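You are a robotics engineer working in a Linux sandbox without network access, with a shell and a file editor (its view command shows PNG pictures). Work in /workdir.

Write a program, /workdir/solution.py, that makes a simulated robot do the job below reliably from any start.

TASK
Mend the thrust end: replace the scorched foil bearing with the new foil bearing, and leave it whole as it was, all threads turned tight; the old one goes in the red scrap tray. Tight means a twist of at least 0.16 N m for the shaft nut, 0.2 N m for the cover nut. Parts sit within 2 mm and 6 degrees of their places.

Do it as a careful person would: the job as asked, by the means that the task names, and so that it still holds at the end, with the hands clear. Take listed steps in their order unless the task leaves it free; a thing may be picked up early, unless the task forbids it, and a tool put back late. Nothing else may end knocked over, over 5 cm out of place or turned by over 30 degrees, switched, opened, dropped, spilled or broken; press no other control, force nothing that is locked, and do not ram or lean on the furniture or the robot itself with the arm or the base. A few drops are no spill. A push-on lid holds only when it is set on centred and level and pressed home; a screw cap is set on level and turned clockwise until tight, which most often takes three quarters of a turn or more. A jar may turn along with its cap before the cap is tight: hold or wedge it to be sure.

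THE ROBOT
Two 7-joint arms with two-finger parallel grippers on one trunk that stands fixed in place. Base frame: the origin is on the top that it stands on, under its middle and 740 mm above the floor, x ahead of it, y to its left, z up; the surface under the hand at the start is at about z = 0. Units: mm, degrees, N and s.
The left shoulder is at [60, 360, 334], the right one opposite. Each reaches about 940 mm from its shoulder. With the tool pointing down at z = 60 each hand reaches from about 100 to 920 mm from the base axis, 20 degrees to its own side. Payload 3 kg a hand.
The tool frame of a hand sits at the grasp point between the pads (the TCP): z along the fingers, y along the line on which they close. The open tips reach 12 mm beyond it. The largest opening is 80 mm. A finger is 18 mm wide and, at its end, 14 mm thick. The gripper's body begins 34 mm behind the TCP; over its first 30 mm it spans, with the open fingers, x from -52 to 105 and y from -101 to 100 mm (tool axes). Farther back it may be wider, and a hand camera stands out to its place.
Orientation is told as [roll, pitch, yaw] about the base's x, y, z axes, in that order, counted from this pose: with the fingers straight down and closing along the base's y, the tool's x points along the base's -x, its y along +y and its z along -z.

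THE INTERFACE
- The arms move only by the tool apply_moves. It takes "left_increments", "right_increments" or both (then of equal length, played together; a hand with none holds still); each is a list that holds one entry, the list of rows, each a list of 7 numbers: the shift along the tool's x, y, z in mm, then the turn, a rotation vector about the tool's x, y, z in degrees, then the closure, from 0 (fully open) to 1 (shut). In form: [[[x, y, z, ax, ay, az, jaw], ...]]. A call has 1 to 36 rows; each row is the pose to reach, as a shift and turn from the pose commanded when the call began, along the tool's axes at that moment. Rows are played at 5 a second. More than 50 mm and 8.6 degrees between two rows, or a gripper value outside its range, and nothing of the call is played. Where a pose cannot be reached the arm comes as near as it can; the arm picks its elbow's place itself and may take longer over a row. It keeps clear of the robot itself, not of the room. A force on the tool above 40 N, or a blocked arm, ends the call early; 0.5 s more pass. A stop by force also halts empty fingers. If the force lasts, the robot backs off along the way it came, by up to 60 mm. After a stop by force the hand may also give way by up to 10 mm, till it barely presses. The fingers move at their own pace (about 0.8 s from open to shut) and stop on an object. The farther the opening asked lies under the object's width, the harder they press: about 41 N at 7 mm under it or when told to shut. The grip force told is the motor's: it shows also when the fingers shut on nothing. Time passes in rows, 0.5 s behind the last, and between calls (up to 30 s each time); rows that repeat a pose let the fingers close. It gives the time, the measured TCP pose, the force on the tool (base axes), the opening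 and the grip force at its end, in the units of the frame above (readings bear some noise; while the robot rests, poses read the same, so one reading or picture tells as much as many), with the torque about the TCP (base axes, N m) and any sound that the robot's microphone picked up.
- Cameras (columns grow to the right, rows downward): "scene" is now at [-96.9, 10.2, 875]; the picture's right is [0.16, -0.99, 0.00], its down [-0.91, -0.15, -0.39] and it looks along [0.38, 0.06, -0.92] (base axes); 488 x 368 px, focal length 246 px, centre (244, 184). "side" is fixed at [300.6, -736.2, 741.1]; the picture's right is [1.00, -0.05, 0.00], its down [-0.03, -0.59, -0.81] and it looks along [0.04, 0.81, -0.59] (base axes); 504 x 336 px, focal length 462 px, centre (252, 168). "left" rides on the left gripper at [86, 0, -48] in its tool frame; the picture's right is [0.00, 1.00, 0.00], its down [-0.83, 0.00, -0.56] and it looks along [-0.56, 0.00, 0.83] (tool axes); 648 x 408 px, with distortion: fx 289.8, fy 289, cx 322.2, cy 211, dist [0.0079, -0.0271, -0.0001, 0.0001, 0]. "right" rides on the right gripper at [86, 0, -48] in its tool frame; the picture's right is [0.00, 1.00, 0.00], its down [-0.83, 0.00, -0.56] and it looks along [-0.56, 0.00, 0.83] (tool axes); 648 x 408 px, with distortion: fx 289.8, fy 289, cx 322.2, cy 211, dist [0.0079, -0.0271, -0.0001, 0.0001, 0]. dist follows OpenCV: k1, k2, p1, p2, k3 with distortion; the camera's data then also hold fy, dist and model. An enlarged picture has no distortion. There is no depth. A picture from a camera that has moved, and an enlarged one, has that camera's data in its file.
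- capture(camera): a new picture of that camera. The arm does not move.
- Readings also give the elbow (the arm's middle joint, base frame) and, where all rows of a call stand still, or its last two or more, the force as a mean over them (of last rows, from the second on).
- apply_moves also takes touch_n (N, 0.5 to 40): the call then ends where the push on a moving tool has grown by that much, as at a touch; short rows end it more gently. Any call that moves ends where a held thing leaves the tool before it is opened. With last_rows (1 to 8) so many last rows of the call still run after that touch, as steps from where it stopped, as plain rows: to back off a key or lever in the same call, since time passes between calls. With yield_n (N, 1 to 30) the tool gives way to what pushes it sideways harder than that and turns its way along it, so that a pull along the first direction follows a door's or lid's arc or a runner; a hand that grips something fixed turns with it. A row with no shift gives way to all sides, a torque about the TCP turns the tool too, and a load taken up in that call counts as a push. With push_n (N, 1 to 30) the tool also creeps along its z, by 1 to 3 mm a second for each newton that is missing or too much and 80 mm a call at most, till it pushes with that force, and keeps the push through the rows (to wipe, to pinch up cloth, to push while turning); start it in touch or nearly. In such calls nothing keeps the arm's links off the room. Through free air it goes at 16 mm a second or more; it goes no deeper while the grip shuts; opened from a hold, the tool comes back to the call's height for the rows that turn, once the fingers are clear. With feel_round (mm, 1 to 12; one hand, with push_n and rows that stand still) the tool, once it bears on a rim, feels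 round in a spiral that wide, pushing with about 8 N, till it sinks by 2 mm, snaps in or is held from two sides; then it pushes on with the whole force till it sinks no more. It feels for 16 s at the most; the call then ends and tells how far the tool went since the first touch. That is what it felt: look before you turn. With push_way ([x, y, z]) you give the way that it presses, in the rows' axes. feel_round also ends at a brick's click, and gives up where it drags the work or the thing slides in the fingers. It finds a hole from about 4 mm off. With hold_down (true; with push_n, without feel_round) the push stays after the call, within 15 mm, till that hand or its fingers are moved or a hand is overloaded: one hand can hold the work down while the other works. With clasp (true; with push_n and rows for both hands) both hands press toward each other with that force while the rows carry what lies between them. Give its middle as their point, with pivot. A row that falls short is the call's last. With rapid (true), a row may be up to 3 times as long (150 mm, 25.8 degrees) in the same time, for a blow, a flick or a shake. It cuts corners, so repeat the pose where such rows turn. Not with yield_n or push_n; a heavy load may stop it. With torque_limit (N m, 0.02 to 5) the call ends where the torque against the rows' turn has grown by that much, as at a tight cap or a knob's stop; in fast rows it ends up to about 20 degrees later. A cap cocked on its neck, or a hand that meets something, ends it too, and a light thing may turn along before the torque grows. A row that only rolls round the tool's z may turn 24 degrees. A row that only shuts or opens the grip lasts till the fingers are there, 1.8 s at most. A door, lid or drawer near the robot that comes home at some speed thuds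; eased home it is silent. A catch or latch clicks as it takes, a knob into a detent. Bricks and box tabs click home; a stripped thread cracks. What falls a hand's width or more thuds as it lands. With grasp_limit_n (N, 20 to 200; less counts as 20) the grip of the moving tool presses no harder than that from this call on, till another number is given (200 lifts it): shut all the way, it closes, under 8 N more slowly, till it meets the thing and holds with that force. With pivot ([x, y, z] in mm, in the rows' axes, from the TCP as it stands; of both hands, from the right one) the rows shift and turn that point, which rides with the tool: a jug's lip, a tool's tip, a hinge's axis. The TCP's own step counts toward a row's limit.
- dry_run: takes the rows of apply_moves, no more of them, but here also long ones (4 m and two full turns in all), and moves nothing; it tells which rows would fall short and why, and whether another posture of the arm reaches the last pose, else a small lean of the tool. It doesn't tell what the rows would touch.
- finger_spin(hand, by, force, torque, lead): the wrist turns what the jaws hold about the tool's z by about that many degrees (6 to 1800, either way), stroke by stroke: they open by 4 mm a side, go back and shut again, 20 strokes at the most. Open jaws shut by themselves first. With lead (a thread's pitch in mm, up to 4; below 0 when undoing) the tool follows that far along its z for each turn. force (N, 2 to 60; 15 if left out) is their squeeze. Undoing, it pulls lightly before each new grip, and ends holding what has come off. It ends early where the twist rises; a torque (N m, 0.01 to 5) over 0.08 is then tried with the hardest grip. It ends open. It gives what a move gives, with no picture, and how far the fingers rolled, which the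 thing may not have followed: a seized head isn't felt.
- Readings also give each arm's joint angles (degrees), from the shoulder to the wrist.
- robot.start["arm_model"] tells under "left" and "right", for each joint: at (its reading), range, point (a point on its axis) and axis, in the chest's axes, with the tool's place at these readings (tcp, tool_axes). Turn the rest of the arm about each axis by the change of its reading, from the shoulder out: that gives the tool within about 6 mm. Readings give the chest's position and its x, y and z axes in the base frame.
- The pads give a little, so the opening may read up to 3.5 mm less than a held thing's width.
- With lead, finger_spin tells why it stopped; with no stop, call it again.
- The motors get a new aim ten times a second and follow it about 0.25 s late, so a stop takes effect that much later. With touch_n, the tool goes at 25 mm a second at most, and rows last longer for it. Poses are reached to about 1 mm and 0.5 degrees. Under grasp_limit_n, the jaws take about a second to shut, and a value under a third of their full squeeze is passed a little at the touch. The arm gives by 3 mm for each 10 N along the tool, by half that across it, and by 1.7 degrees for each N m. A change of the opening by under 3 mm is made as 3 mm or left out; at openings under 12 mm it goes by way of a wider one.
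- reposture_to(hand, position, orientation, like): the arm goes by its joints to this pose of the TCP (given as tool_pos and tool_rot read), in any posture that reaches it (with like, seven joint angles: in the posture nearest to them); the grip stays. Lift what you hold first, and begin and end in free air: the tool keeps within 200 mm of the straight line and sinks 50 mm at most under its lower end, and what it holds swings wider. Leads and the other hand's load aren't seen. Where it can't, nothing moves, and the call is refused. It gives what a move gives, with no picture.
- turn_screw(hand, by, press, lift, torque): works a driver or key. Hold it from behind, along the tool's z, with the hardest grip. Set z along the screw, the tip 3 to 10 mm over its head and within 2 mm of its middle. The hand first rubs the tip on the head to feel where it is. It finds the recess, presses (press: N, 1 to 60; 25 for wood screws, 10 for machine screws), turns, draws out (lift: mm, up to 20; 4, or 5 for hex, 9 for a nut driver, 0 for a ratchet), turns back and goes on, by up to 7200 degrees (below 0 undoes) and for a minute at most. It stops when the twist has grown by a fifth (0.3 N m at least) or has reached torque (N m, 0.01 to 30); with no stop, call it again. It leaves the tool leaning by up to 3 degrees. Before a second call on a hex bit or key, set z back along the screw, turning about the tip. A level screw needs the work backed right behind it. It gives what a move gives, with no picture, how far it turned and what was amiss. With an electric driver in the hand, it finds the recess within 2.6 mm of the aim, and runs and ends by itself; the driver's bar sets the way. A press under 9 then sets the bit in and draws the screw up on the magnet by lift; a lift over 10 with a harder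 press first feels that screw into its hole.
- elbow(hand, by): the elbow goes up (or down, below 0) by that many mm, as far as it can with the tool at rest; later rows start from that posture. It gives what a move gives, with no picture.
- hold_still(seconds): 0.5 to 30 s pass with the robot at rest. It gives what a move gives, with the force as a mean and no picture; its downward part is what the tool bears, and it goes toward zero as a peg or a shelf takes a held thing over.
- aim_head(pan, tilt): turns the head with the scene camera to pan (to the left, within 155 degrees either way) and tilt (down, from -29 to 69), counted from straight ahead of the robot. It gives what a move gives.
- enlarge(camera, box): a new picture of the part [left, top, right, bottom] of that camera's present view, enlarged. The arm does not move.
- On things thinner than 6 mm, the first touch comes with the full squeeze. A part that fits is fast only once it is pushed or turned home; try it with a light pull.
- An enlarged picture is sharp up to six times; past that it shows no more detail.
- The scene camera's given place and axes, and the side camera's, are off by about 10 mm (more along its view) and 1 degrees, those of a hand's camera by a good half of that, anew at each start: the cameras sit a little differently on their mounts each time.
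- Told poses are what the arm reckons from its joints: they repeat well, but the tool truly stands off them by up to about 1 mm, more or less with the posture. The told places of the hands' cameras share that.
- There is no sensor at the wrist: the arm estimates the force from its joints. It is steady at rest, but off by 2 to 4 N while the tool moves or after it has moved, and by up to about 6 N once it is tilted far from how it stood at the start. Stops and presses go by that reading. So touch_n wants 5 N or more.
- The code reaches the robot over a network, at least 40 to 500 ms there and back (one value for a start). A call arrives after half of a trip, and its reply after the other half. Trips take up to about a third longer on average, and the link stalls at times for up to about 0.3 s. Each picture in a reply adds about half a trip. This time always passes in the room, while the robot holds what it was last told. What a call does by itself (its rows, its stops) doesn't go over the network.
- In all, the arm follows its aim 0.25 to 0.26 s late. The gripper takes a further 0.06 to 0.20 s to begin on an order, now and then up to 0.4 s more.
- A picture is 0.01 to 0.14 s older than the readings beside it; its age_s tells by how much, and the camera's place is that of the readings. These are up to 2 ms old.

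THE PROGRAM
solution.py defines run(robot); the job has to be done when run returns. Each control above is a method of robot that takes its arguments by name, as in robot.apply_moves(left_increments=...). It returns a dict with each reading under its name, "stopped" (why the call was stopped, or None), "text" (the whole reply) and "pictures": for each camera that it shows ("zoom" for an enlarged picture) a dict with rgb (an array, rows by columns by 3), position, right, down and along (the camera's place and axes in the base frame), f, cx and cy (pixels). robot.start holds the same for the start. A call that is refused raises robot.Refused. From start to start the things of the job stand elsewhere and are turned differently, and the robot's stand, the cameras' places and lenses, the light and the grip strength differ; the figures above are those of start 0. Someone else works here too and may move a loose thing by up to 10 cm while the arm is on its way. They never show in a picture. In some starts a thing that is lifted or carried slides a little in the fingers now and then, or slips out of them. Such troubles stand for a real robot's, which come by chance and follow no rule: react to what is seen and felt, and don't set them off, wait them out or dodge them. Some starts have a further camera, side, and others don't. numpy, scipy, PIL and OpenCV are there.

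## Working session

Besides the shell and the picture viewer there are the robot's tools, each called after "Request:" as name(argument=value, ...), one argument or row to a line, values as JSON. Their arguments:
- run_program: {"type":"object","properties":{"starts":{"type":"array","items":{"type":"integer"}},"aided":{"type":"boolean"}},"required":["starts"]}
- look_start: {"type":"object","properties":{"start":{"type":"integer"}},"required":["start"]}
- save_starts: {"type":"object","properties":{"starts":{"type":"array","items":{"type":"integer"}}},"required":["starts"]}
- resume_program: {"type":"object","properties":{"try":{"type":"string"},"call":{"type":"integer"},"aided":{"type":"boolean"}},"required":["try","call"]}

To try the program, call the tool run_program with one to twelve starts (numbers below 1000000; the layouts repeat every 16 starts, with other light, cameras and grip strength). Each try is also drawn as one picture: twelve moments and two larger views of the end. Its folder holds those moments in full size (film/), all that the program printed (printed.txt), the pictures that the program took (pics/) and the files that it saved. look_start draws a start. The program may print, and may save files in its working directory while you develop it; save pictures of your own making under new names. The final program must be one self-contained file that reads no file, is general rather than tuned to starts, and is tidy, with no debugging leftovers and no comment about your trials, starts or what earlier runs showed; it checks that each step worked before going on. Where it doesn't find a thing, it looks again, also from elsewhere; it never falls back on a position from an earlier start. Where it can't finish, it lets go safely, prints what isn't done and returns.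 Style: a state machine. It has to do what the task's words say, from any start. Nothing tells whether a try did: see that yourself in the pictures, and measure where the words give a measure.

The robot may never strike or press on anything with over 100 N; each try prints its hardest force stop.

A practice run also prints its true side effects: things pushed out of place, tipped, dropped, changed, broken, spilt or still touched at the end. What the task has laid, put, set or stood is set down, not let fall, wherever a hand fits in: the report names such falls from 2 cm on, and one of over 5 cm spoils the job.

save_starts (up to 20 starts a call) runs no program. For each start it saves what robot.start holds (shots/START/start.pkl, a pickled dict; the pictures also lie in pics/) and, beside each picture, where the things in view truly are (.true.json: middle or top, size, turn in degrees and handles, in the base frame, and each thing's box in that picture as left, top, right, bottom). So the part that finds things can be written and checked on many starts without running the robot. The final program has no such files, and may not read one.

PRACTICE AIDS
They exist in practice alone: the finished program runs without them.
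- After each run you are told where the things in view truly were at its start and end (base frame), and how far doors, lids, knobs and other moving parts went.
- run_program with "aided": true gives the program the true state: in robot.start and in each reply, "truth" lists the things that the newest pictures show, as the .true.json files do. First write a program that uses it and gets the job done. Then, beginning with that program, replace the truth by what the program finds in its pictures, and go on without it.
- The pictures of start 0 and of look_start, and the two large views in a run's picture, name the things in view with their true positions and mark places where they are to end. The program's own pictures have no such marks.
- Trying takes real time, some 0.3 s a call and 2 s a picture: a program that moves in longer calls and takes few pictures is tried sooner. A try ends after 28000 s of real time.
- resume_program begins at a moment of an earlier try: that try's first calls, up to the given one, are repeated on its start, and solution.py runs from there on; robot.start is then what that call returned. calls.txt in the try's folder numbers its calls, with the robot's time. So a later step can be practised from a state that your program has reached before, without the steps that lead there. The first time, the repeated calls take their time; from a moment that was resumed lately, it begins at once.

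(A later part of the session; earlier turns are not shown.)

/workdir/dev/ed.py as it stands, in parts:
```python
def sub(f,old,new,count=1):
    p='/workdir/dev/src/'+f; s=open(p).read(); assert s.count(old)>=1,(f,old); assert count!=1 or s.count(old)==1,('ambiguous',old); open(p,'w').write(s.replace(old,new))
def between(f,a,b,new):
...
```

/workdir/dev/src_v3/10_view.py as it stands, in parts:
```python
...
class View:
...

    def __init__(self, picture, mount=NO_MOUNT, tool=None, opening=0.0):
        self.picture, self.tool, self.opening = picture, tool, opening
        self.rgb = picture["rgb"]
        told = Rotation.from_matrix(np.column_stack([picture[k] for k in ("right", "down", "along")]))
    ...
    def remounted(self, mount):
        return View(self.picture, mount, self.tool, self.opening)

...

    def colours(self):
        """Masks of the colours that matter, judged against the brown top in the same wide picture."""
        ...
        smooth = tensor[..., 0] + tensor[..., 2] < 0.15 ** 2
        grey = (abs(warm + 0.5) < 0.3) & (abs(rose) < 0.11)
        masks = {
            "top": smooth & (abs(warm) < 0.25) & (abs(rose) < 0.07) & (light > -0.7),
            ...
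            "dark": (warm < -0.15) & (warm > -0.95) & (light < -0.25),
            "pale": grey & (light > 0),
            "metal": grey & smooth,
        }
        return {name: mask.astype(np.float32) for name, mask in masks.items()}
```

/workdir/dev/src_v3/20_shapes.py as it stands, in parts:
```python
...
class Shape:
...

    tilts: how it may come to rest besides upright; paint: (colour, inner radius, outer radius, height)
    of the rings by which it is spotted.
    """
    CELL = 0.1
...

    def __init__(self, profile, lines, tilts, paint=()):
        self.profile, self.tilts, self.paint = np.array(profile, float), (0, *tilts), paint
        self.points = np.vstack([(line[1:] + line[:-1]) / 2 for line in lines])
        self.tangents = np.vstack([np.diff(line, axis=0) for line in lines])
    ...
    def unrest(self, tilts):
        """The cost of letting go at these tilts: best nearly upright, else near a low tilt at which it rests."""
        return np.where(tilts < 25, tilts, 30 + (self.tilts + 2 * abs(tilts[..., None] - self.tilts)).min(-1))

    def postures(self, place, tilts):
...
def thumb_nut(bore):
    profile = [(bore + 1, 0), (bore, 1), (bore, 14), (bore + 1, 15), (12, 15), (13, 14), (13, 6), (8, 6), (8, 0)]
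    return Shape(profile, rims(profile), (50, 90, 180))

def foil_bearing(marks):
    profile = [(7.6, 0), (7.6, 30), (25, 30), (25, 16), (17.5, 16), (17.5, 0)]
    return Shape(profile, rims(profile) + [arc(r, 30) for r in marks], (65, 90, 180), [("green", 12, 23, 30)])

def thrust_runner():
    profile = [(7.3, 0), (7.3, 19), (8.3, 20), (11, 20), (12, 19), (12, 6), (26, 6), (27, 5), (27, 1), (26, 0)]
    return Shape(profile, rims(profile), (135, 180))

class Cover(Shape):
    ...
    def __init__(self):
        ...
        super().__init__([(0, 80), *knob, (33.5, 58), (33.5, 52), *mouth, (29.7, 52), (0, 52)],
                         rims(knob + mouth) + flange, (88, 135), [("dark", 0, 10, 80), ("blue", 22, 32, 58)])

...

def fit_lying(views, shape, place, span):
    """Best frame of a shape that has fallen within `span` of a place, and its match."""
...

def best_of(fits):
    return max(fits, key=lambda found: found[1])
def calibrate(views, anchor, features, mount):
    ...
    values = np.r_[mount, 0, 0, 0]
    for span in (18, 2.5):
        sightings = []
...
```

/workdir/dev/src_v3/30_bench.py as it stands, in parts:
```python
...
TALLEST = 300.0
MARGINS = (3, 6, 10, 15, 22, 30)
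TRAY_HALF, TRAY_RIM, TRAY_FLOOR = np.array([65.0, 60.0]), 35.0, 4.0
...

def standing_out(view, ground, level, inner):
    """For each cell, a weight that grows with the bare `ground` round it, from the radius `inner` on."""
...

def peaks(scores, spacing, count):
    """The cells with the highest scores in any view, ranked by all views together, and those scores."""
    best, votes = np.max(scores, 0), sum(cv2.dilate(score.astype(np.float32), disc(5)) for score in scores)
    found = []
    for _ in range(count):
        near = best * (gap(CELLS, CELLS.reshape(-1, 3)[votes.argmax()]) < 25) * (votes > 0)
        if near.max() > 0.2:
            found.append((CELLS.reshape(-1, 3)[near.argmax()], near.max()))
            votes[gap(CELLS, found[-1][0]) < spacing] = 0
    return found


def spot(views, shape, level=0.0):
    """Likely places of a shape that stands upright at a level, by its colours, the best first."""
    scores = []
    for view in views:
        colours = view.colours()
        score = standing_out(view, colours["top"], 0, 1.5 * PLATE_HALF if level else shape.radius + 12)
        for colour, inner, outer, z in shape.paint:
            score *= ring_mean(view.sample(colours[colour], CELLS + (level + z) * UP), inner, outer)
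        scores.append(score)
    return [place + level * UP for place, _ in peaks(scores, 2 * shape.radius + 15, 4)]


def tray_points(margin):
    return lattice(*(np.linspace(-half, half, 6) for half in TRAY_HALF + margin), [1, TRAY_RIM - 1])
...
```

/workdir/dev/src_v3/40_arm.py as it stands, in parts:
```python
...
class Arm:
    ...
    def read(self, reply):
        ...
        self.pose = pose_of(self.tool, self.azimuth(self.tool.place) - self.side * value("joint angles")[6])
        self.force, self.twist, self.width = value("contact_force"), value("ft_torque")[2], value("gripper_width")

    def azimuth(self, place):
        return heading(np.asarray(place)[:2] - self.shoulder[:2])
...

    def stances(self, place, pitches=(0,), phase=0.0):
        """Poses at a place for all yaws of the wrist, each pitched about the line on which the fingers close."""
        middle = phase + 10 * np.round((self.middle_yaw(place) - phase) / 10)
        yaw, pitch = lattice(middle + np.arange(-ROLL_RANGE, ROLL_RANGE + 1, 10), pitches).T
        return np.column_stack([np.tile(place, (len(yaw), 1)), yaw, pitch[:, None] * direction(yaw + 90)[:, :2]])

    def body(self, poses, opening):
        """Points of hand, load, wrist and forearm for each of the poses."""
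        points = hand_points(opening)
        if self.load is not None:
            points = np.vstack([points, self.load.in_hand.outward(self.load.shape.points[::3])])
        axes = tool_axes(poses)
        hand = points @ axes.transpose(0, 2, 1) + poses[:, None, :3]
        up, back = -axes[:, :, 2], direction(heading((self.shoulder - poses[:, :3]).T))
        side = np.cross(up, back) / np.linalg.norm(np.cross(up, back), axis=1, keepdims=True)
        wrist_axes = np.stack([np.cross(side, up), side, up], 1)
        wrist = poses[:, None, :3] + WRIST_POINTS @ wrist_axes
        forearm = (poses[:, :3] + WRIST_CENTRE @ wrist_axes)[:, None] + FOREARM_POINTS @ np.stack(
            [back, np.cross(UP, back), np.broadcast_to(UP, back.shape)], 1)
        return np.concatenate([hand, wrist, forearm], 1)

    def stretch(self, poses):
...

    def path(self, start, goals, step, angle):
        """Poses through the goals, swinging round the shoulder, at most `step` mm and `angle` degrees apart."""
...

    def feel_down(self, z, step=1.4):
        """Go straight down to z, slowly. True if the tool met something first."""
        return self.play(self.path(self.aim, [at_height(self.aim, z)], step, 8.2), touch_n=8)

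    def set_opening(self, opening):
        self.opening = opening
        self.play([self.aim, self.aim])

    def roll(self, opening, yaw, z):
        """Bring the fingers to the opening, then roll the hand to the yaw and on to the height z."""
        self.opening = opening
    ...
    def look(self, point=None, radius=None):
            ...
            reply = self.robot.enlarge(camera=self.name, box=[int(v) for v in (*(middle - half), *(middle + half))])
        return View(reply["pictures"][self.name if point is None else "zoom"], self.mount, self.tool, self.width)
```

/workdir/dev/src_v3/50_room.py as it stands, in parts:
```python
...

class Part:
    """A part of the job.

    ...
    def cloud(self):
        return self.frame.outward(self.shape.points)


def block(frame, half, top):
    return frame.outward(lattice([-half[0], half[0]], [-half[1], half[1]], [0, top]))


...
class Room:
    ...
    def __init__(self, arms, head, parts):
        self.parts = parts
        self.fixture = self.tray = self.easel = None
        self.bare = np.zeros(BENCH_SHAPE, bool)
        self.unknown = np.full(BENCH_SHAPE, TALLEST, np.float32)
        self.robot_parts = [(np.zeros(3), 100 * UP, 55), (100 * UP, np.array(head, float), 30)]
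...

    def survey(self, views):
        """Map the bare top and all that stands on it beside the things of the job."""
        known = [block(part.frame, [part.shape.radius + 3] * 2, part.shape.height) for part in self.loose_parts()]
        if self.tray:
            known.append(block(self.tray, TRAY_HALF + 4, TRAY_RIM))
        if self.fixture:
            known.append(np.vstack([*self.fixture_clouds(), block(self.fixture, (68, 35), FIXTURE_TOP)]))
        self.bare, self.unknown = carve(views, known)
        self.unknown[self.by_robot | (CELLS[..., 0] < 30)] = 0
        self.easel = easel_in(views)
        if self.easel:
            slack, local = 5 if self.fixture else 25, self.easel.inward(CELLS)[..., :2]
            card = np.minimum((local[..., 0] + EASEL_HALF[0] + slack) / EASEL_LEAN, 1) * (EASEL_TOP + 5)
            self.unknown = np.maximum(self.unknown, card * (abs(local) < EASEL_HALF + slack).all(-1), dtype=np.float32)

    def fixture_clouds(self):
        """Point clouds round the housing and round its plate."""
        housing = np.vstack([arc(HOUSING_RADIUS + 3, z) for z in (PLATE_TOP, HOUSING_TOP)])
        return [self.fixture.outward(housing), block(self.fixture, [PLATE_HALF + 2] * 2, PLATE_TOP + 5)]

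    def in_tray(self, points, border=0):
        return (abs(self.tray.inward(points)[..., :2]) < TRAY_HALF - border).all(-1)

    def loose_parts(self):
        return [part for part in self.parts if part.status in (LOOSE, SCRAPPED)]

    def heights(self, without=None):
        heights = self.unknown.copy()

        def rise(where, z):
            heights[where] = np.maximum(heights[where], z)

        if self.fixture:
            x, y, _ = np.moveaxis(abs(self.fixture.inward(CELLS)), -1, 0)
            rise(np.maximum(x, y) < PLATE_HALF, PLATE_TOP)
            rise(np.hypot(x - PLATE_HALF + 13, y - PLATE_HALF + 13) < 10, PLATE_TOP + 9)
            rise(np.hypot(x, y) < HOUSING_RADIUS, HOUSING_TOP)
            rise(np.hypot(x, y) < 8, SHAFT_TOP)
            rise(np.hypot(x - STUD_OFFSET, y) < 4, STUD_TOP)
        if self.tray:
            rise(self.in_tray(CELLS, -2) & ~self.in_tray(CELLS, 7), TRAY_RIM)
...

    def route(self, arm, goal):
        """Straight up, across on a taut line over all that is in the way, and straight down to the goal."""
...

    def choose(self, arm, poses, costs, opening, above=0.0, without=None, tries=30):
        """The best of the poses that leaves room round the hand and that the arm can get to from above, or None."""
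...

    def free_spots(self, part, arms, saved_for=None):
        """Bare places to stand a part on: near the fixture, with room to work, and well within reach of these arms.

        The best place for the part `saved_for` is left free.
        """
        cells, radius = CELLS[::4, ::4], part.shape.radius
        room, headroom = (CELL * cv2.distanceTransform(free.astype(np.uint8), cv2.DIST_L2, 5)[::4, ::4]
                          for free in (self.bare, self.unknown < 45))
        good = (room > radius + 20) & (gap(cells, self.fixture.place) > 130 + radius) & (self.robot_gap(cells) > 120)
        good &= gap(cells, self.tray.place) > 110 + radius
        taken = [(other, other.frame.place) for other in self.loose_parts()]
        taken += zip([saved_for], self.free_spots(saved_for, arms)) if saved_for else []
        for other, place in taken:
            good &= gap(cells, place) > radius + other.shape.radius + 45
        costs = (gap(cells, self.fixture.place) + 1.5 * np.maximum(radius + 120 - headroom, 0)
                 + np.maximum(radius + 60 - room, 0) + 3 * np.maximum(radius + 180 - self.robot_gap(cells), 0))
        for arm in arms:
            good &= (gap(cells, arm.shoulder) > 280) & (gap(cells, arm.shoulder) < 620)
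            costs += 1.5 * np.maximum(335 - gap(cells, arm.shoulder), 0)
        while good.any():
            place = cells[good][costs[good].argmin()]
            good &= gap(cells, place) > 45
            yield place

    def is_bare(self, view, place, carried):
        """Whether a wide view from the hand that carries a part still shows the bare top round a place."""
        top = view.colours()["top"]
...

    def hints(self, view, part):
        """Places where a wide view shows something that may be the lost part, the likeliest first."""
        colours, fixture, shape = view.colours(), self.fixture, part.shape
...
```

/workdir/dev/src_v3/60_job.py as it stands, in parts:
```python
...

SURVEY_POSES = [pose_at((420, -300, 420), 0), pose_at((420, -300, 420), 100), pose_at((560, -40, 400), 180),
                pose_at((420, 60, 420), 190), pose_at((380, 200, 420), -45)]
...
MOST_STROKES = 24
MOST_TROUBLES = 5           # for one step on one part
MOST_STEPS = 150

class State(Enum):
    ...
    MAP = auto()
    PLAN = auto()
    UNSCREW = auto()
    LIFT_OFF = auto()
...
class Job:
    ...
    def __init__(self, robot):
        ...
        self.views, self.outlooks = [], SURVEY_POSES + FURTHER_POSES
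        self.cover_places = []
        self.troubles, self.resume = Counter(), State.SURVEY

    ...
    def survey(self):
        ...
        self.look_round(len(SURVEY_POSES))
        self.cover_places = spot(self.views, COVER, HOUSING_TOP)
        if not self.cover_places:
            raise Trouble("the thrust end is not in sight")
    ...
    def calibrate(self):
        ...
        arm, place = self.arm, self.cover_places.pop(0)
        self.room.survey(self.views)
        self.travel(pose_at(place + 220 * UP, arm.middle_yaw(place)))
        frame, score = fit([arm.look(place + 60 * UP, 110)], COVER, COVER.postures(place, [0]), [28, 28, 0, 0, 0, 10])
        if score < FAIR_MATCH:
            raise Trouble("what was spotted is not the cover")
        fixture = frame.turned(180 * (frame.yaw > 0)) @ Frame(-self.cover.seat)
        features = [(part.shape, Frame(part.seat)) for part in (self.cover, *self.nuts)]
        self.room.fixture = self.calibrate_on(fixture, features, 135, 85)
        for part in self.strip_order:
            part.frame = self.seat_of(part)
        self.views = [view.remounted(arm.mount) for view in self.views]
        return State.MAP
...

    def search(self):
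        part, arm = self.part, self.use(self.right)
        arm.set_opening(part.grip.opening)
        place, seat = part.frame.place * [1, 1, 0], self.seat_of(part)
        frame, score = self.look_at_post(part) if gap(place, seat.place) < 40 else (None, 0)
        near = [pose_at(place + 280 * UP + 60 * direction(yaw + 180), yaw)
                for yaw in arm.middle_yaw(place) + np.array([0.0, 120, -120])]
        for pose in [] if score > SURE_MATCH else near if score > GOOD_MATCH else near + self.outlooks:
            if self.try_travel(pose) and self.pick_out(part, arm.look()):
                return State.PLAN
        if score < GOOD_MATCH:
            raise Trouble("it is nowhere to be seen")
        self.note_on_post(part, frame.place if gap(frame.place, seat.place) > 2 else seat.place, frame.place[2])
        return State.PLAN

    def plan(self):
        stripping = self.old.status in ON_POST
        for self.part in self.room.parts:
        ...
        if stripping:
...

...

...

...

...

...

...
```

```bash
cd /workdir; python - <<'E'
exec(open('/workdir/dev/base.py').read())
for run in sorted(glob.glob('runs/02[2-4]_start*')):
    if not os.path.exists(run+'/room.pkl'): continue
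    r=pickle.load(open(run+'/room.pkl','rb')); n=int(run.split('start')[1]); t=truth0(os.path.basename(run)).get('leaflet')
    if t and 'easel' in r['frames']:
        f=Frame(*r['frames']['easel']); print(run[5:], f.place[:2]-t['centre'][:2], round(f.yaw-t['yaw']-90,1), t.get('size'))
    else: print(run[5:], 'none', t)
st=pickle.load(open('shots/0/start.pkl','rb')); m=st['arm_model']['right']
for k,v in m.items(): print(k,np.array(v))
E
```

```text
022_start0 [-1.  1.] -0.3 [420.0, 193.0, 265.0]
022_start1 [-2.5  1. ] 0.5 [420.0, 193.0, 265.0]
022_start2 [-2.  0.] -0.2 [420.0, 193.0, 265.0]
022_start3 [0. 0.] 0.1 [420.0, 193.0, 265.0]
022_start6 [-2.5 -0.5] 0.4 [420.0, 193.0, 265.0]
022_start8 [-0.5 -2.5] 0.2 [420.0, 193.0, 265.0]
023_start0 [-1.  1.] 0.1 [420.0, 193.0, 265.0]
023_start1 [-2.5  1. ] 0.5 [420.0, 193.0, 265.0]
023_start12 [-2.5  0. ] 0.3 [420.0, 193.0, 265.0]
023_start3 [ 0.  -1.5] -0.1 [420.0, 193.0, 265.0]
023_start5 [-3.5  0.5] 0.2 [420.0, 193.0, 265.0]
023_start9 [-3.   3.5] 0.2 [420.0, 193.0, 265.0]
024_start10 [-1.5  0. ] 0.1 [420.0, 193.0, 265.0]
024_start11 [0.5 0.5] -0.1 [420.0, 193.0, 265.0]
024_start13 [-2.5 -1.5] 0.1 [420.0, 193.0, 265.0]
024_start14 [-2.  0.] 0.1 [420.0, 193.0, 265.0]
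024_start15 [-2.5  1.5] -0.2 [420.0, 193.0, 265.0]
024_start4 [-3.5  0.5] 0.8 [420.0, 193.0, 265.0]
024_start7 [0. 2.] -0.6 [420.0, 193.0, 265.0]
at [  4.32 -11.1    2.52 118.13   0.52  72.97   6.61]
range [[-164.  164.]
 [ -99.   99.]
 [-164.  164.]
 [   6.  174.]
 [-164.  164.]
 [ -33.  179.]
 [-209.  119.]]
point [[  60.  -360.     0. ]
 [  60.  -360.     0. ]
 [  -0.7 -364.6  310.1]
 [  79.7 -354.9  326. ]
 [ 468.3 -308.8  292.3]
 [ 468.3 -308.8  292.3]
 [ 555.7 -298.7  185.3]]
axis [[ 0.    0.    1.  ]
 [-0.08  1.    0.  ]
 [-0.19 -0.01  0.98]
 [-0.12  0.99 -0.01]
 [ 0.95  0.11 -0.29]
 [-0.12  0.99  0.  ]
 [-0.    0.   -1.  ]]
slides [False False False False False False False]
tcp [ 555.7 -298.6   85.3]
tool_axes [[-1. -0.  0.]
 [-0.  1.  0.]
 [-0.  0. -1.]]
```

```bash
cd /workdir; cat > dev/t17.py <<'E'
exec(open('/workdir/dev/base.py').read())
run='024_start14'; m=files(run); c=[k for k in m if m[k].endswith('_right.png')][:5]; vs=runviews(run,c)
ims=[v.rgb[:,:,::-1] for v in vs]
cnt=sum(v.shows(CELLS)*(v.sample(v.covered([*View(v.picture,NO_MOUNT,v.tool,80).fingers()]),CELLS)<.5) for v in vs)
r=pickle.load(open(f'runs/{run}/room.pkl','rb'))
im=cv2.applyColorMap((cnt*50).astype(np.uint8),cv2.COLORMAP_JET); im[~r['bare']]//=2
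ims.append(np.ascontiguousarray(im[::-1,::-1]))
sheet(ims,3,W=600)
E
python dev/t17.py
```

```text
(no output)
```

View /workdir/pics/a.png

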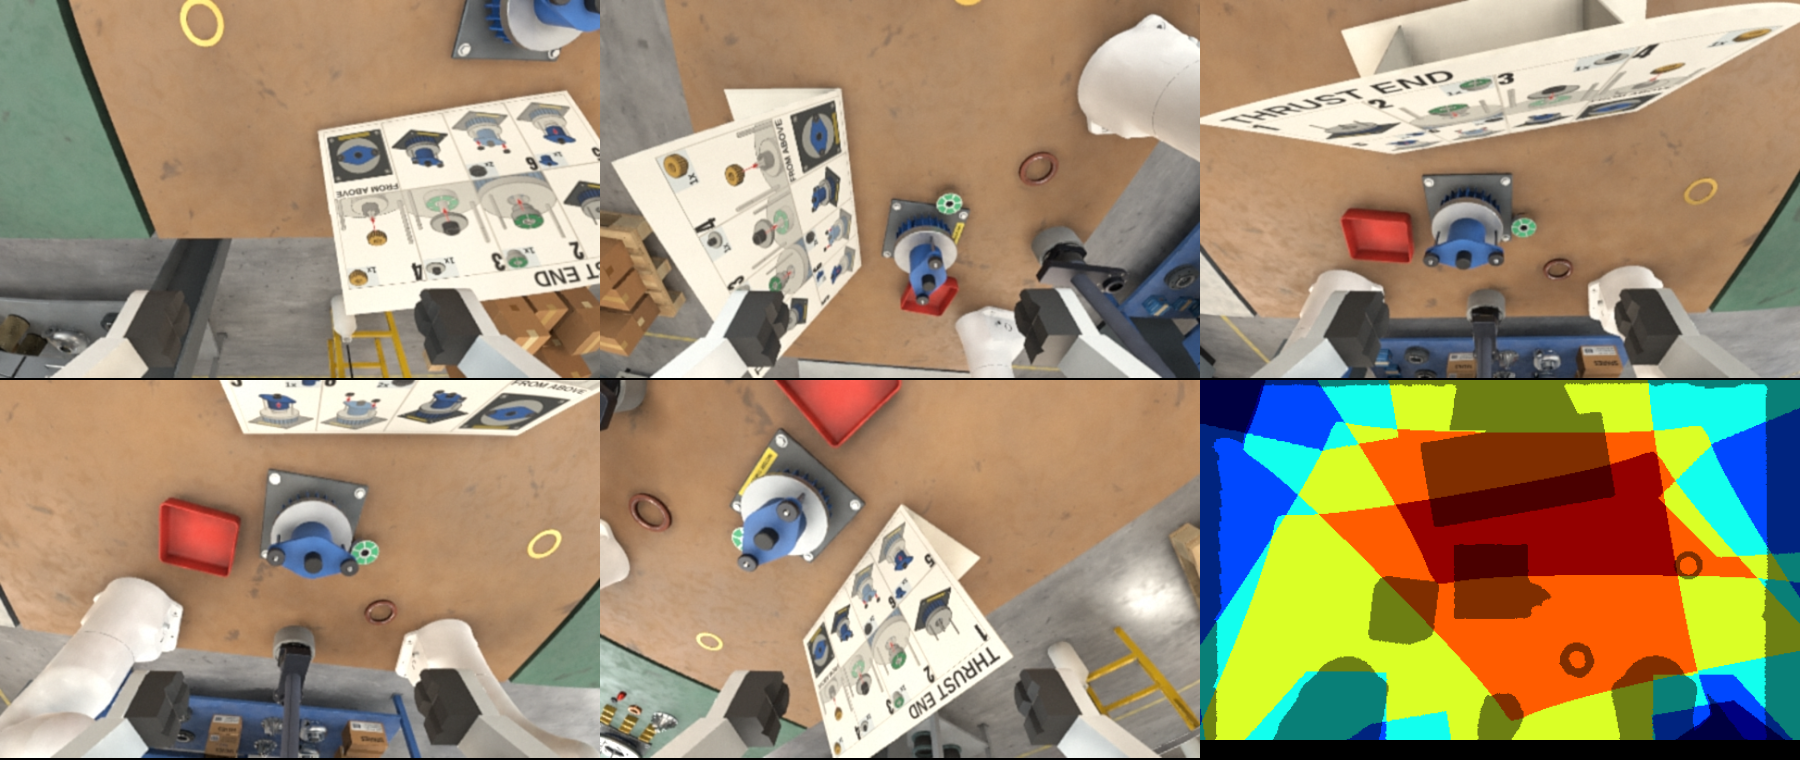

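```bash
cd /workdir; cat > dev/e1.py <<'E'
exec(open('/workdir/dev/ed.py').read())
# ---- view
sub(V,'''    def __init__(self, picture, mount=NO_MOUNT, tool=None, opening=0.0):
        self.picture, self.tool, self.opening = picture, tool, opening
''','''    def __init__(self, picture, mount=NO_MOUNT, pose=None, opening=0.0):
        self.picture, self.pose, self.opening = picture, pose, opening
        self.tool = None if pose is None else Frame(pose[:3], tool_axes(pose))
''')
sub(V,'View(self.picture, mount, self.tool, self.opening)','View(self.picture, mount, self.pose, self.opening)')
sub(V,'''    def colours(self):''','''    def changes(self, earlier):
        """How surely each pixel differs from an earlier view that was taken from the same pose."""
        lens = np.array([[self.focal[0], 0, self.centre[0]], [0, self.focal[1], self.centre[1]], [0, 0, 1]])
        warp = lens @ self.camera.axes.T @ earlier.camera.axes @ np.linalg.inv(lens)
        now = self.tones(1.0)
        then = cv2.warpPerspective(earlier.tones(1.0), warp, tuple(self.size), borderMode=cv2.BORDER_REPLICATE)
        then += np.median(now - then, (0, 1))
        excess = np.maximum(now - cv2.dilate(then, disc(1)), cv2.erode(then, disc(1)) - now).max(-1)
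        return np.clip((excess - 0.1) / 0.15, 0, 1)

    def colours(self):''')
sub(V,'''        grey = (abs(warm + 0.5) < 0.3) & (abs(rose) < 0.11)
''','')
sub(V,'''            "pale": grey & (light > 0),
            "metal": grey & smooth,
''','''            "pale": (abs(warm + 0.5) < 0.3) & (abs(rose) < 0.11) & (light > 0),
''')
# ---- shapes
sub(S,'''    tilts: how it may come to rest besides upright; paint: (colour, inner radius, outer radius, height)
    of the rings by which it is spotted.
''','''    tipping: the tilt from which it still falls back upright; tilts: how else it may come to rest;
    paint: (colour, inner radius, outer radius, height) of the rings by which it is spotted.
''')
sub(S,'''    def __init__(self, profile, lines, tilts, paint=()):
        self.profile, self.tilts, self.paint = np.array(profile, float), (0, *tilts), paint
''','''    def __init__(self, profile, lines, tipping, tilts, paint=()):
        self.profile, self.tipping, self.tilts, self.paint = np.array(profile, float), tipping, (0, *tilts), paint
''')
sub(S,'''        return np.where(tilts < 25, tilts, 30 + (self.tilts + 2 * abs(tilts[..., None] - self.tilts)).min(-1))
''','''        tumbled = 40 + (self.tilts[1:] + 2 * abs(tilts[..., None] - self.tilts[1:])).min(-1)
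        return np.where(tilts < self.tipping, 30 * tilts / self.tipping, tumbled)
''')
sub(S,'rims(profile), (50, 90, 180))','rims(profile), 32, (50, 90, 180))')
sub(S,'for r in marks], (65, 90, 180),','for r in marks], 35, (65, 90, 180),')
sub(S,'rims(profile), (135, 180))','rims(profile), 67, (135, 180))')
sub(S,'+ flange, (88, 135), [','+ flange, 28, (88, 135, 180), [')
between(S,'def fit_lying','def best_of','''def fit_lying(views, shape, places, span):
    """Best frame of a shape that has fallen within `span` of the places (the lowest first), and its match."""
    resting = [frame for place in places for frame in shape.postures(place, shape.tilts)]
    frame, score = fit(views, shape, resting, [span, span, 0, 0, 0, 10])
    propped = [fit(views, shape, [frame], [4, 4, 3, 10, 10, 10 * (not shape.is_round)])]
    if FAIR_MATCH < propped[0][1] < SURE_MATCH + PROPPED_HANDICAP:
        place = at_height(frame.outward(shape.middle), places[0][2] + 4)
        propped.append(fit(views, shape, shape.postures(place, range(10, 180, 20)), [12, 12, 8, 10, 10, 10]))
    return best_of([(frame, score), *((frame, rival - PROPPED_HANDICAP) for frame, rival in propped)])


''')
sub(S,'for span in (18, 2.5):','for span in (22, 7, 2.5):')
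# ---- bench
between(B,'def standing_out','def tray_points','''def peaks(scores, spacing, count):
    """The cells with the highest scores in any view, ranked by all views together, and those scores."""
    best, votes = np.max(scores, 0), sum(cv2.dilate(score.astype(np.float32), disc(5)) for score in scores)
    found = []
    for _ in range(count):
        near = best * (gap(CELLS, CELLS.reshape(-1, 3)[votes.argmax()]) < 25) * (votes > 0)
        if near.max() > 0.2:
            found.append((CELLS.reshape(-1, 3)[near.argmax()], near.max()))
            votes[gap(CELLS, found[-1][0]) < spacing] = 0
    return found


def spot(views, shape, level=0.0):
    """Likely places of a shape that stands upright at a level, by its colours and the bare top round it."""
    scores, inner = [], 1.5 * PLATE_HALF if level else shape.radius + 12
    for view in views:
        colours = view.colours()
        score = 0.4 + 0.6 * np.minimum(ring_mean(view.sample(colours["top"], CELLS), inner, inner + 20) / 0.35, 1)
        for colour, *radii, z in shape.paint:
            score *= ring_mean(view.sample(colours[colour], CELLS + (level + z) * UP), *radii)
        scores.append(score)
    return [place + level * UP for place, _ in peaks(scores, 2 * shape.radius + 15, 4)]


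''')
# ---- arm
sub(A,'''        self.force, self.twist, self.width = value("contact_force"), value("ft_torque")[2], value("gripper_width")
''','''        self.force, self.twist, self.width = value("contact_force"), value("ft_torque")[2], value("gripper_width")
        self.joints = value("joint angles")
''')
sub(A,'''    def stances(self, place, pitches=(0,), phase=0.0):''','''    def stances(self, place, pitches, phase=0.0, step=10):''')
sub(A,'''        middle = phase + 10 * np.round((self.middle_yaw(place) - phase) / 10)
        yaw, pitch = lattice(middle + np.arange(-ROLL_RANGE, ROLL_RANGE + 1, 10), pitches).T
''','''        middle = phase + step * np.round((self.middle_yaw(place) - phase) / step)
        yaw, pitch = lattice(middle + np.arange(-ROLL_RANGE, ROLL_RANGE + 1, step), pitches).T
''')
between(A,'    def body(','    def path(','''    def body(self, poses, opening):
        """For each of the poses: points of hand and load, points of wrist and forearm, and the wrist's centre."""
        points = hand_points(opening)
        if self.load is not None:
            points = np.vstack([points, self.load.in_hand.outward(self.load.shape.points[::3])])
        axes = tool_axes(poses)
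        hand = points @ axes.transpose(0, 2, 1) + poses[:, None, :3]
        up, back = -axes[:, :, 2], direction(heading((self.shoulder - poses[:, :3]).T))
        side = np.cross(up, back) / np.linalg.norm(np.cross(up, back), axis=1, keepdims=True)
        wrist_axes = np.stack([np.cross(side, up), side, up], 1)
        wrist, centre = poses[:, None, :3] + WRIST_POINTS @ wrist_axes, poses[:, :3] + WRIST_CENTRE @ wrist_axes
        forearm = centre[:, None] + FOREARM_POINTS @ np.stack([back, np.cross(UP, back), np.broadcast_to(UP, back.shape)], 1)
        return hand, np.concatenate([wrist, forearm], 1), centre

''')
sub(A,'''    def feel_down(self, z, step=1.4):
        """Go straight down to z, slowly. True if the tool met something first."""
        return self.play(self.path(self.aim, [at_height(self.aim, z)], step, 8.2), touch_n=8)
''','''    def feel_down(self, z, step=1.4):
        """Go straight down to z, slowly. True if the tool met something first."""
        return self.play(self.path(self.aim, [at_height(self.aim, z)], step, 8.2), touch_n=8)

    def press_down(self, z, force, wiggle):
        """Go straight down to z, very slowly and rolling to and fro, unless that takes more than a force."""
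        poses = self.path(self.aim, [at_height(self.aim, z)], 0.8, 8.2)
        poses += poses[-1:] * (-len(poses) % 4)
        self.play(np.array(poses) + np.outer(np.resize([1, 0, -1, 0], len(poses)), [0, 0, 0, wiggle, 0, 0]), touch_n=force)
''')
sub(A,'''self.mount, self.tool, self.width)''','''self.mount, self.pose, self.width)''')
# ---- room
between(R,'    def survey(self, views):','    def route(','''    def survey(self, views):
        """Map the bare top and all that stands on it beside the things of the job."""
        self.easel, known = easel_in(views), []
        if self.fixture:
            housing = self.fixture.outward(np.vstack([arc(HOUSING_RADIUS + 3, z) for z in (PLATE_TOP, HOUSING_TOP)]))
            known = [np.vstack([housing, block(self.fixture, [PLATE_HALF + 2] * 2, PLATE_TOP + 5),
                                block(self.fixture, (68, 35), FIXTURE_TOP)]), *self.clouds().values()]
        self.bare, self.unknown = carve(views, known)
        self.unknown[self.by_robot | (CELLS[..., 0] < 30)] = 0

    def clouds(self):
        """Point clouds round the known things that can be moved."""
        clouds = {part: part.frame.outward((part.shape.points - part.shape.middle) * 1.1 + part.shape.middle)
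                  for part in self.standing_parts()}
        clouds["tray"] = block(self.tray, TRAY_HALF + 4, TRAY_RIM)
        if self.easel:
            clouds["easel"] = self.easel.outward(easel_points(4))
        return clouds

    def in_tray(self, points, border=0):
        return (abs(self.tray.inward(points)[..., :2]) < TRAY_HALF - border).all(-1)

    def standing_parts(self, without=None):
        return [part for part in self.parts if part is not without and part.frame and part.status not in (HELD, LOST)]

    def is_taken(self, shape, frame):
        """Whether a shape at this frame would fill the space of a known part."""
        solid = frame.outward(shape.solid)
        return any(part.shape.contains(part.frame.inward(solid)).mean() > 0.15 for part in self.standing_parts())

    def known_heights(self, without=None):
        heights = np.zeros(BENCH_SHAPE, np.float32)

        def rise(where, z):
            heights[:] = np.maximum(heights, where * z)

        if self.fixture:
            x, y, _ = np.moveaxis(abs(self.fixture.inward(CELLS)), -1, 0)
            rise(np.maximum(x, y) < PLATE_HALF, PLATE_TOP)
            rise(np.hypot(x - PLATE_HALF + 13, y - PLATE_HALF + 13) < 8, PLATE_TOP + 9)
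            rise(np.hypot(x, y) < HOUSING_RADIUS, HOUSING_TOP)
            rise(np.hypot(x, y) < 8, SHAFT_TOP)
            rise(np.hypot(x - STUD_OFFSET, y) < 4, STUD_TOP)
        if self.tray:
            rise(self.in_tray(CELLS, -2), np.where(self.in_tray(CELLS, 7), TRAY_FLOOR, TRAY_RIM))
        for part in self.standing_parts(without):
            cells, levels = np.column_stack(cell_of(part.cloud)[::-1]).astype(np.int32), np.round(part.cloud[:, 2])
            for z in np.unique(levels):
                rise(cv2.fillConvexPoly(np.zeros(BENCH_SHAPE, np.uint8), cv2.convexHull(cells[levels >= z]), 1), z)
        return heights

    def heights(self, without=None):
        heights = np.maximum(self.unknown, self.known_heights(without))
        if self.easel:
            slack, local = 2 if self.fixture else 25, self.easel.inward(CELLS)[..., :2]
            card = np.minimum((local[..., 0] + EASEL_HALF[0] + slack) / EASEL_LEAN, 1) * (EASEL_TOP + 5)
            heights = np.maximum(heights, card * (abs(local) < EASEL_HALF + slack).all(-1), dtype=np.float32)
        return heights

    def ground(self):
        """The heights of the faces that are wide enough for a part to lie on."""
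        return cv2.morphologyEx(self.known_heights(), cv2.MORPH_OPEN, disc(4))

    def footings(self, place, span):
        """The place at each of the commonest levels of the ground round it, the lowest first."""
        levels = Counter(self.ground()[gap(CELLS, place) < span]).most_common(2) or [(0, 0)]
        return [at_height(place, level) for level, _ in sorted(levels)]

    def changes(self, record, views, shape):
        """Places where the views differ from those on record for no known reason, the likeliest first."""
        now, explained = self.clouds(), []
        for thing in {*now, *record.clouds}:
            clouds = [clouds[thing] for clouds in (now, record.clouds) if thing in clouds]
            if len(clouds) < 2 or np.linalg.norm(clouds[0].mean(0) - clouds[1].mean(0)) > 4:
                explained += clouds
        middles, scores = CELLS + self.ground()[..., None] * UP + shape.middle, [np.zeros(BENCH_SHAPE)] * 2
        for view in views:
            earlier = min(record.views, key=lambda other: abs(other.pose - view.pose).max())
            strange = view.changes(earlier) * (1 - cv2.dilate(view.covered(explained + view.fingers()), disc(1)))
            scores.append(ring_mean(view.sample(strange, middles), 0, min(0.8 * shape.radius, 35)))
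        score = np.sort(scores, 0)[-3:].mean(0) * np.where(self.bare | (self.unknown < 45), 1, 0.5)
        found = peaks([score], shape.radius + 10, 4)
        return [place for place, value in found if value > 0.5 * found[0][1]]

    def clear_heights(self, arm, poses):
        """For each pose, the height of the grasp point at which the arm passes over everything."""
        heights, (hand, links, _) = self.heights(), arm.body(poses, max(arm.opening, arm.width))
        needs = [(cv2.dilate(heights, disc(margin / CELL))[cell_of(points)] - points[..., 2]).max(1)
                 for points, margin in ((hand, 15), (links, 10 + LINK_MARGIN))]
        return np.maximum(*needs) + poses[:, 2] + 18

''')
between(R,'    def choose(','    def free_spots(','''    def rate(self, arm, poses, opening, above=0.0, without=None):
        """The cost of each pose for the arm; infinite where it meets something that stands higher than `above`."""
        heights, (hand, links, wrist) = self.heights(without), arm.body(poses, opening)

        def clear(points, margin):
            under = cv2.dilate(heights, disc(margin / CELL))[cell_of(points)]
            return ((points[..., 2] > under + 2) | (under <= above + 1)).all(1)

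        margins = np.max([margin * (clear(hand, margin) & clear(links, 2 * margin + LINK_MARGIN)) for margin in MARGINS], 0)
        stretch, lowest = np.linalg.norm(wrist - arm.shoulder, axis=1), np.hstack([hand, links])[..., 2].min(1)
        costs = (np.interp(margins, (3, 10, 30), (70, 25, 0)) + 0.03 * abs(poses[:, 3] - arm.aim[3])
                 + 0.7 * np.maximum(65 - self.robot_gap(np.hstack([hand[:, ::5], links[:, ::3]])).min(1), 0)
                 + 2 * np.maximum(250 - stretch, 0) + np.maximum(stretch - 690, 0))
        for pose in self.shunned:
            costs += 90 * (abs(poses - pose) < [25, 25, np.inf, 22, 12, 12]).all(1)
        return np.where((margins == 0) | (stretch < 222) | (stretch > 730) | (lowest < -1), np.inf, costs)

    def best_in_reach(self, arm, poses, costs, tries=40):
        """Index of the cheapest of the poses that the arm can get to from above, or None."""
        for _ in range(tries):
            best = costs.argmin()
            if np.isinf(costs[best]):
                break
            pose = poses[best]
            if arm.reaches(self.route(arm, at_height(pose, pose[2] + 90)) + [pose]):
                return best
            costs = costs + 30 * (abs(poses - pose) <= [20, 20, 20, 12, 7, 7]).all(1)
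            costs[best] = np.inf
        return None

    def choose(self, arm, poses, costs, opening, above=0.0, tries=40):
        """The best of the poses that leaves room round the hand and is in reach, or None."""
        best = self.best_in_reach(arm, poses, costs + self.rate(arm, poses, opening, above), tries)
        return None if best is None else poses[best]

''')
between(R,'    def free_spots(','    def is_bare(','''    def free_spots(self, part, arms, saved_for=None):
        """Bare places to stand a part on: near the fixture, with room to work, and well within reach of these arms.

        A part that has to be righted gets more room. The best place for the part `saved_for` is left free.
        """
        cells, radius, more = CELLS[::4, ::4], part.shape.radius, 100 * part.askew
        room, headroom = (CELL * cv2.distanceTransform(free.astype(np.uint8), cv2.DIST_L2, 5)[::4, ::4]
                          for free in (self.bare, self.heights() < FIXTURE_TOP + 5))
        away = gap(cells, self.fixture.place)
        good = (room > radius + 20) & (away > 130 + radius) & (self.robot_gap(cells) > 120)
        good &= gap(cells, self.tray.place) > 110 + radius
        taken = [(other, other.frame.place) for other in self.standing_parts()]
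        taken += zip([saved_for], self.free_spots(saved_for, arms)) if saved_for else []
        for other, place in taken:
            good &= gap(cells, place) > radius + other.shape.radius + 45 + more / 3
        costs = (abs(away - 130 - more) + 1.5 * np.maximum(radius + 120 + more / 2 - headroom, 0)
                 + np.maximum(radius + 60 - room, 0) + 3 * np.maximum(radius + 180 - self.robot_gap(cells), 0))
        for arm in arms:
            good &= (gap(cells, arm.shoulder) > 315) & (gap(cells, arm.shoulder) < 650)
            costs += 1.5 * np.maximum(350 + more - gap(cells, arm.shoulder), 0)
        while good.any():
            place = cells[good][costs[good].argmin()]
            good &= gap(cells, place) > 45
            yield place

''')
s=open('/workdir/dev/src/'+R).read(); open('/workdir/dev/src/'+R,'w').write(s[:s.index('\n    def hints(')])
sub(R,'''        self.fixture = self.tray = self.easel = None
''','''        self.fixture = self.tray = self.easel = None
        self.shunned = []       # poses at which something went wrong
''')
sub(R,'''class Part:
''','''class Record(NamedTuple):
    """Wide views of the bench, and where the movable things were in them."""
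    views: list
    clouds: dict


class Part:
''')
sub(B,'MARGINS = (3, 6, 10, 15, 22, 30)','MARGINS, LINK_MARGIN = (3, 6, 10, 15, 22, 30), 15')
# ---- job
between(J,'SURVEY_POSES =','WAIST =','''SURVEY_POSES = [pose_at((400, -520, 400), -90), pose_at((420, -300, 420), 0), pose_at((420, -300, 420), 100),
                pose_at((560, -40, 400), 180), pose_at((420, 60, 420), 190), pose_at((380, 200, 400), 120),
                pose_at((380, 200, 420), -45)]
FURTHER_POSES = [pose_at((330, -60, 400), 160), pose_at((580, -150, 400), 60)]
''')
sub(J,'MOST_TROUBLES = 5 ','MOST_TROUBLES = 7 ')
sub(J,'MOST_STEPS = 150','MOST_STEPS = 250')
sub(J,'''    PLAN = auto()
''','''    RECORD = auto()
    PLAN = auto()
''')
sub(J,'''        self.cover_places = []
''','''        self.cover_places, self.records = [], {}
''')
sub(J,'''        self.cover_places = spot(self.views, COVER, HOUSING_TOP)
''','''        self.cover_places = [place for place in spot(self.views, COVER, HOUSING_TOP) if self.room.robot_gap(place) > 100]
''')
sub(J,'''        fixture = frame.turned(180 * (frame.yaw > 0)) @ Frame(-self.cover.seat)
''','''        self.cover_places.append(frame.place)
        fixture = frame.turned(180 * (frame.yaw > 0)) @ Frame(-self.cover.seat)
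''')
sub(J,'''                self.room.survey(self.views)
                return State.PLAN
        raise Trouble("the new bearing is not in sight")
''','''                self.room.survey(self.views)
                self.records[HOME] = Record(self.views[-len(SURVEY_POSES):], self.room.clouds())
                return State.PLAN
        raise Trouble("the new bearing is not in sight")

    def record(self):
        """Take the wide views again with the cover off, to have them at hand if a part should get lost."""
        self.use(self.right)
        self.records[LOOSE] = Record(self.look_again(self.records[HOME]), self.room.clouds())
        return State.PLAN
''')
between(J,'    def search(self):','    def plan(self):','''    def search(self):
        part = self.part
        self.use(self.right)
        frame, score = self.examine(part, part.frame.outward(part.shape.middle))
        if score < SURE_MATCH:
            finds = [(frame, score - 0.05)]
            for place in self.clues(part):
                finds.append(self.examine(part, place))
                if finds[-1][1] > SURE_MATCH:
                    break
            frame, score = best_of(finds)
        if score < GOOD_MATCH - 0.01 * self.troubles[State.SEARCH, part]:
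            raise Trouble("it is nowhere to be seen")
        seat = self.seat_of(part)
        crosswise = not part.shape.is_round and abs(frame.axes[:, 0] @ seat.axes[:, 1]) > 0.15
        if gap(frame.place, seat.place) < 9 and frame.tilt < 15 and not crosswise:
            self.note_on_post(part, frame.place if gap(frame.place, seat.place) > 2 else seat.place, frame.place[2])
        else:
            self.note_loose(part, frame)
        return State.PLAN

''')
sub(J,'''        if stripping:
            for self.part in self.strip_order:''','''        if self.cover.status == LOOSE and LOOSE not in self.records:
            return State.RECORD
        if stripping:
            for self.part in self.strip_order:''')
sub(J,'''            poses = self.graspings(part, PITCHES)
            pose = poses[abs(poses[:, 3:] - pose[3:]).sum(1).argmin()]
        arm.move(at_height(pose, arm.aim[2]))
        self.shut_on(part, pose)
''','''            poses = self.graspings(part)
            pose = poses[abs(poses[:, 3:] - pose[3:]).sum(1).argmin()]
        arm.move(at_height(pose, arm.aim[2]))
        self.shut_on(part, pose, loosely=part.frame.tilt > 6)
''')
sub(J,'''        arm.read(self.robot.hold_still(seconds=0.5))
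''','''        arm.read(self.robot.hold_still(seconds=0.5))
        self.room.shunned.append(arm.aim)
''')
between(J,'    def graspings(','    def tray_pose(','''    def graspings(self, part):
        """Tool poses at which the fingers close round a loose part."""
        band = part.frame.outward((part.grip.height - WAIST) * UP)
        poses = self.arm.stances(band, PITCHES, heading(part.frame.axes[:, 2]), 5)
        axes = tool_axes(poses)
        poses[:, :3] -= WAIST * axes[:, :, 2]
        poses[:, 2] = np.maximum(poses[:, 2], part.floor + 1.2 - (FINGERTIPS @ axes[:, 2].T).min(0))
        return poses

    def grasp_costs(self, part, poses):
        """How far each grasp is from square on the part, from one that can stand it upright, and from having room."""
        arm, axis = self.arm, part.frame.axes[:, 2] @ tool_axes(poses)
        tilts = slant(axis @ tool_axes(arm.stances(poses[0, :3], PITCHES)[:len(PITCHES)]).transpose(0, 2, 1))
        lean, skew = np.hypot(*poses.T[4:]), abs(axis[:, 1])
        costs = 2 * part.shape.unrest(tilts).min(0) + 0.5 * lean + 230 * skew + 300 * (skew > 0.36)
        if part.frame.tilt < 6:
            costs += 150 * ((lean > 0) | (part.grip is not part.grips[0]))
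            costs += 0 if part.shape.is_round else abs((poses[:, 3] - part.frame.yaw + 90) % 180 - 90)
        costs += np.min([self.room.rate(arm, poses, part.grip.opening, part.floor + low, part) + 12 * low
                         for low in (0, LOW_THINGS)], 0)
        solid = part.frame.outward(part.shape.solid)
        return [np.inf if np.isinf(cost) or hand_meets(pose, part.grip.opening, solid) else cost
                for pose, cost in zip(poses, costs)]

''')
between(J,'    def grasp_pose(','    # ---- looking','''    def grasp_pose(self, part):
        """Pick the grip and the pose to take a loose part; None if the arm has no way."""
        grips, poses, costs = [], [], []
        for part.grip in part.grips:
            ways = self.graspings(part)
            grips += [part.grip] * len(ways)
            poses += list(ways)
            costs += self.grasp_costs(part, ways)
        best = self.room.best_in_reach(self.arm, np.array(poses), np.array(costs), 80)
        part.grip = grips[best or 0]
        return None if best is None else poses[best]

''')
sub(J,'''    def calibrate_on(''','''    def look_again(self, record):
        """Wide views from the poses of a record."""
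        views = []
        for earlier in record.views:
            if self.try_travel(earlier.pose):
                self.arm.set_opening(WIDEST)
                views.append(self.arm.look())
        return views

    def clues(self, part):
        """Look the bench over; returns the places where it has changed as if by a lost part."""
        room = self.room
        record = self.records.get(self.cover.status, self.records.get(LOOSE, self.records[HOME]))
        views = self.look_again(record)
        room.tray, room.easel = tray_in(views) or room.tray, easel_in(views) or room.easel
        return room.changes(record, views, part.shape) + [room.tray.place] * (part is self.old)

    def examine(self, part, place):
        """Look closely for a lost part near a place, from the fixture's far side; returns its best frame and match."""
        arm, shape, room = self.arm, part.shape, self.room
        finds = [self.look_at_post(part)] if gap(place, self.seat_of(part).place) < 40 else []
        if finds and finds[0][1] > SURE_MATCH and not room.is_taken(shape, finds[0][0]):
            return finds[0]
        span, middle = max(16, 0.45 * shape.radius), arm.middle_yaw(place)
        places, views = room.footings(place, span), []
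        facing = np.clip((heading(room.fixture.place - place) - middle + 180) % 360 - 180, -95, 95) + middle
        above = [pose_at(places[-1] + (shape.height + 110) * UP, facing + aside) for aside in (-50, 50)]
        afar = [view.pose for view in sorted(self.records[HOME].views, key=lambda view: view.pixel_size(place))
                if view.shows(place, 20)]
        for pose in above + afar:
            if len(views) < 2 and self.try_travel(pose):
                views.append(arm.look(places[0] + shape.middle, shape.radius + span + 8 + np.ptp(places, 0)[2] / 2))
        finds += [fit_lying(views, shape, places, span)] if views else []
        return best_of([(part.frame, 0), *(find for find in finds if not room.is_taken(shape, find[0]))])

    def calibrate_on(''')
between(J,'    def pick_out(','    def check_grip(','')
between(J,'    def shut_on(','    def take_up(','''    def shut_on(self, part, pose, loosely=False):
        """Go down round the part from right above it, and grip it; a tumbled part may be taken at any width."""
        arm = self.arm
        if arm.feel_down(pose[2], 2.5) and arm.aim[2] > pose[2] + 3:
            raise Trouble("the fingers met something on the way down")
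        arm.set_opening(0)
        if loosely and arm.width > 10 and not arm.holds(part):
            part.grip = part.grip._replace(width=arm.width)
        if not arm.holds(part):
            raise Trouble(f"the fingers shut to {arm.width:.0f} mm")

''')
between(J,'        for push, may_twist in','        raise Trouble(f"it catches','''        for attempt, force in enumerate((14, 14, 24, 24, 0)):
            if not arm.feel_down(arm.aim[2] - proud() - 7):
                raise Trouble("it met nothing on its post")
            if proud() > near:
                self.check_grip(part)
            if proud() < near:
                return
            if force and (attempt % 2 or proud() > part.entry - part.rest - 4):
                arm.play([arm.aim] * 2, push_n=8, feel_round=3)
            elif force:
                arm.press_down(arm.aim[2] - proud() - 9, force, 8 * (part.shape.is_round and not part.twist))
''')
sub(J,'''        arm.load, part.status, part.frame = None, LOST, Frame(place).turned(frame.yaw)
''','''        arm.load, part.status, part.frame = None, LOST, frame if part.askew else Frame(place).turned(frame.yaw)
''')
sub(R,'''        return self.frame.outward(self.shape.points)
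''','''        return self.frame.outward(self.shape.points)

    @property
    def floor(self):
        return max(self.cloud[:, 2].min(), 0)
''')
sub(J,'''        part.status, arm.load = HELD, part
''','''        part.status, arm.load = HELD, part
''')
E
python dev/e1.py && dev/build.sh && python dev/lint.py; grep -n "loose_parts\|fixture_clouds\|\.stretch\|\.margins" dev/src/*.py dev/*.py
```

```text
1661 lines
undefined set()
unused {'tighten', 'INSPECT', 'LIFT_OFF', 'search', 'unscrew', 'GIVE_UP', 'recover', 'scrap', 'RECOVER', 'SURVEY', '_', 'SEAT', 'give_up', 'CALIBRATE', 'RECORD', '__matmul__', 'lift_off', 'PLAN', 'inspect', 'plan', 'MAP', 'TIGHTEN', 'FETCH', 'RETIRE', 'DONE', 'STOW', 'fetch', 'SCRAP', 'SEARCH', 'UNSCREW', 'retire'}
attrs unknown ['CELL', 'Refused', 'T', '_replace', 'all', 'any', 'append', 'apply_moves', 'argmax', 'argmin', 'as_matrix', 'as_rotvec', 'astype', 'capture', 'copy', 'default_rng', 'dry_run', 'enlarge', 'get', 'hold_still', 'insert', 'inv', 'is_round', 'items', 'join', 'lower', 'max', 'mean', 'min', 'most_common', 'multivariate_normal', 'norm', 'pop', 'reshape', 'split', 'start', 'sum', 'tolist', 'transpose', 'values', 'x']
attrs unused {'inspect', 'unscrew', 'plan', 'give_up', 'tighten', 'joints', 'recover', 'fetch', '__matmul__', 'scrap', 'lift_off', 'search', 'retire'}
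long []
```

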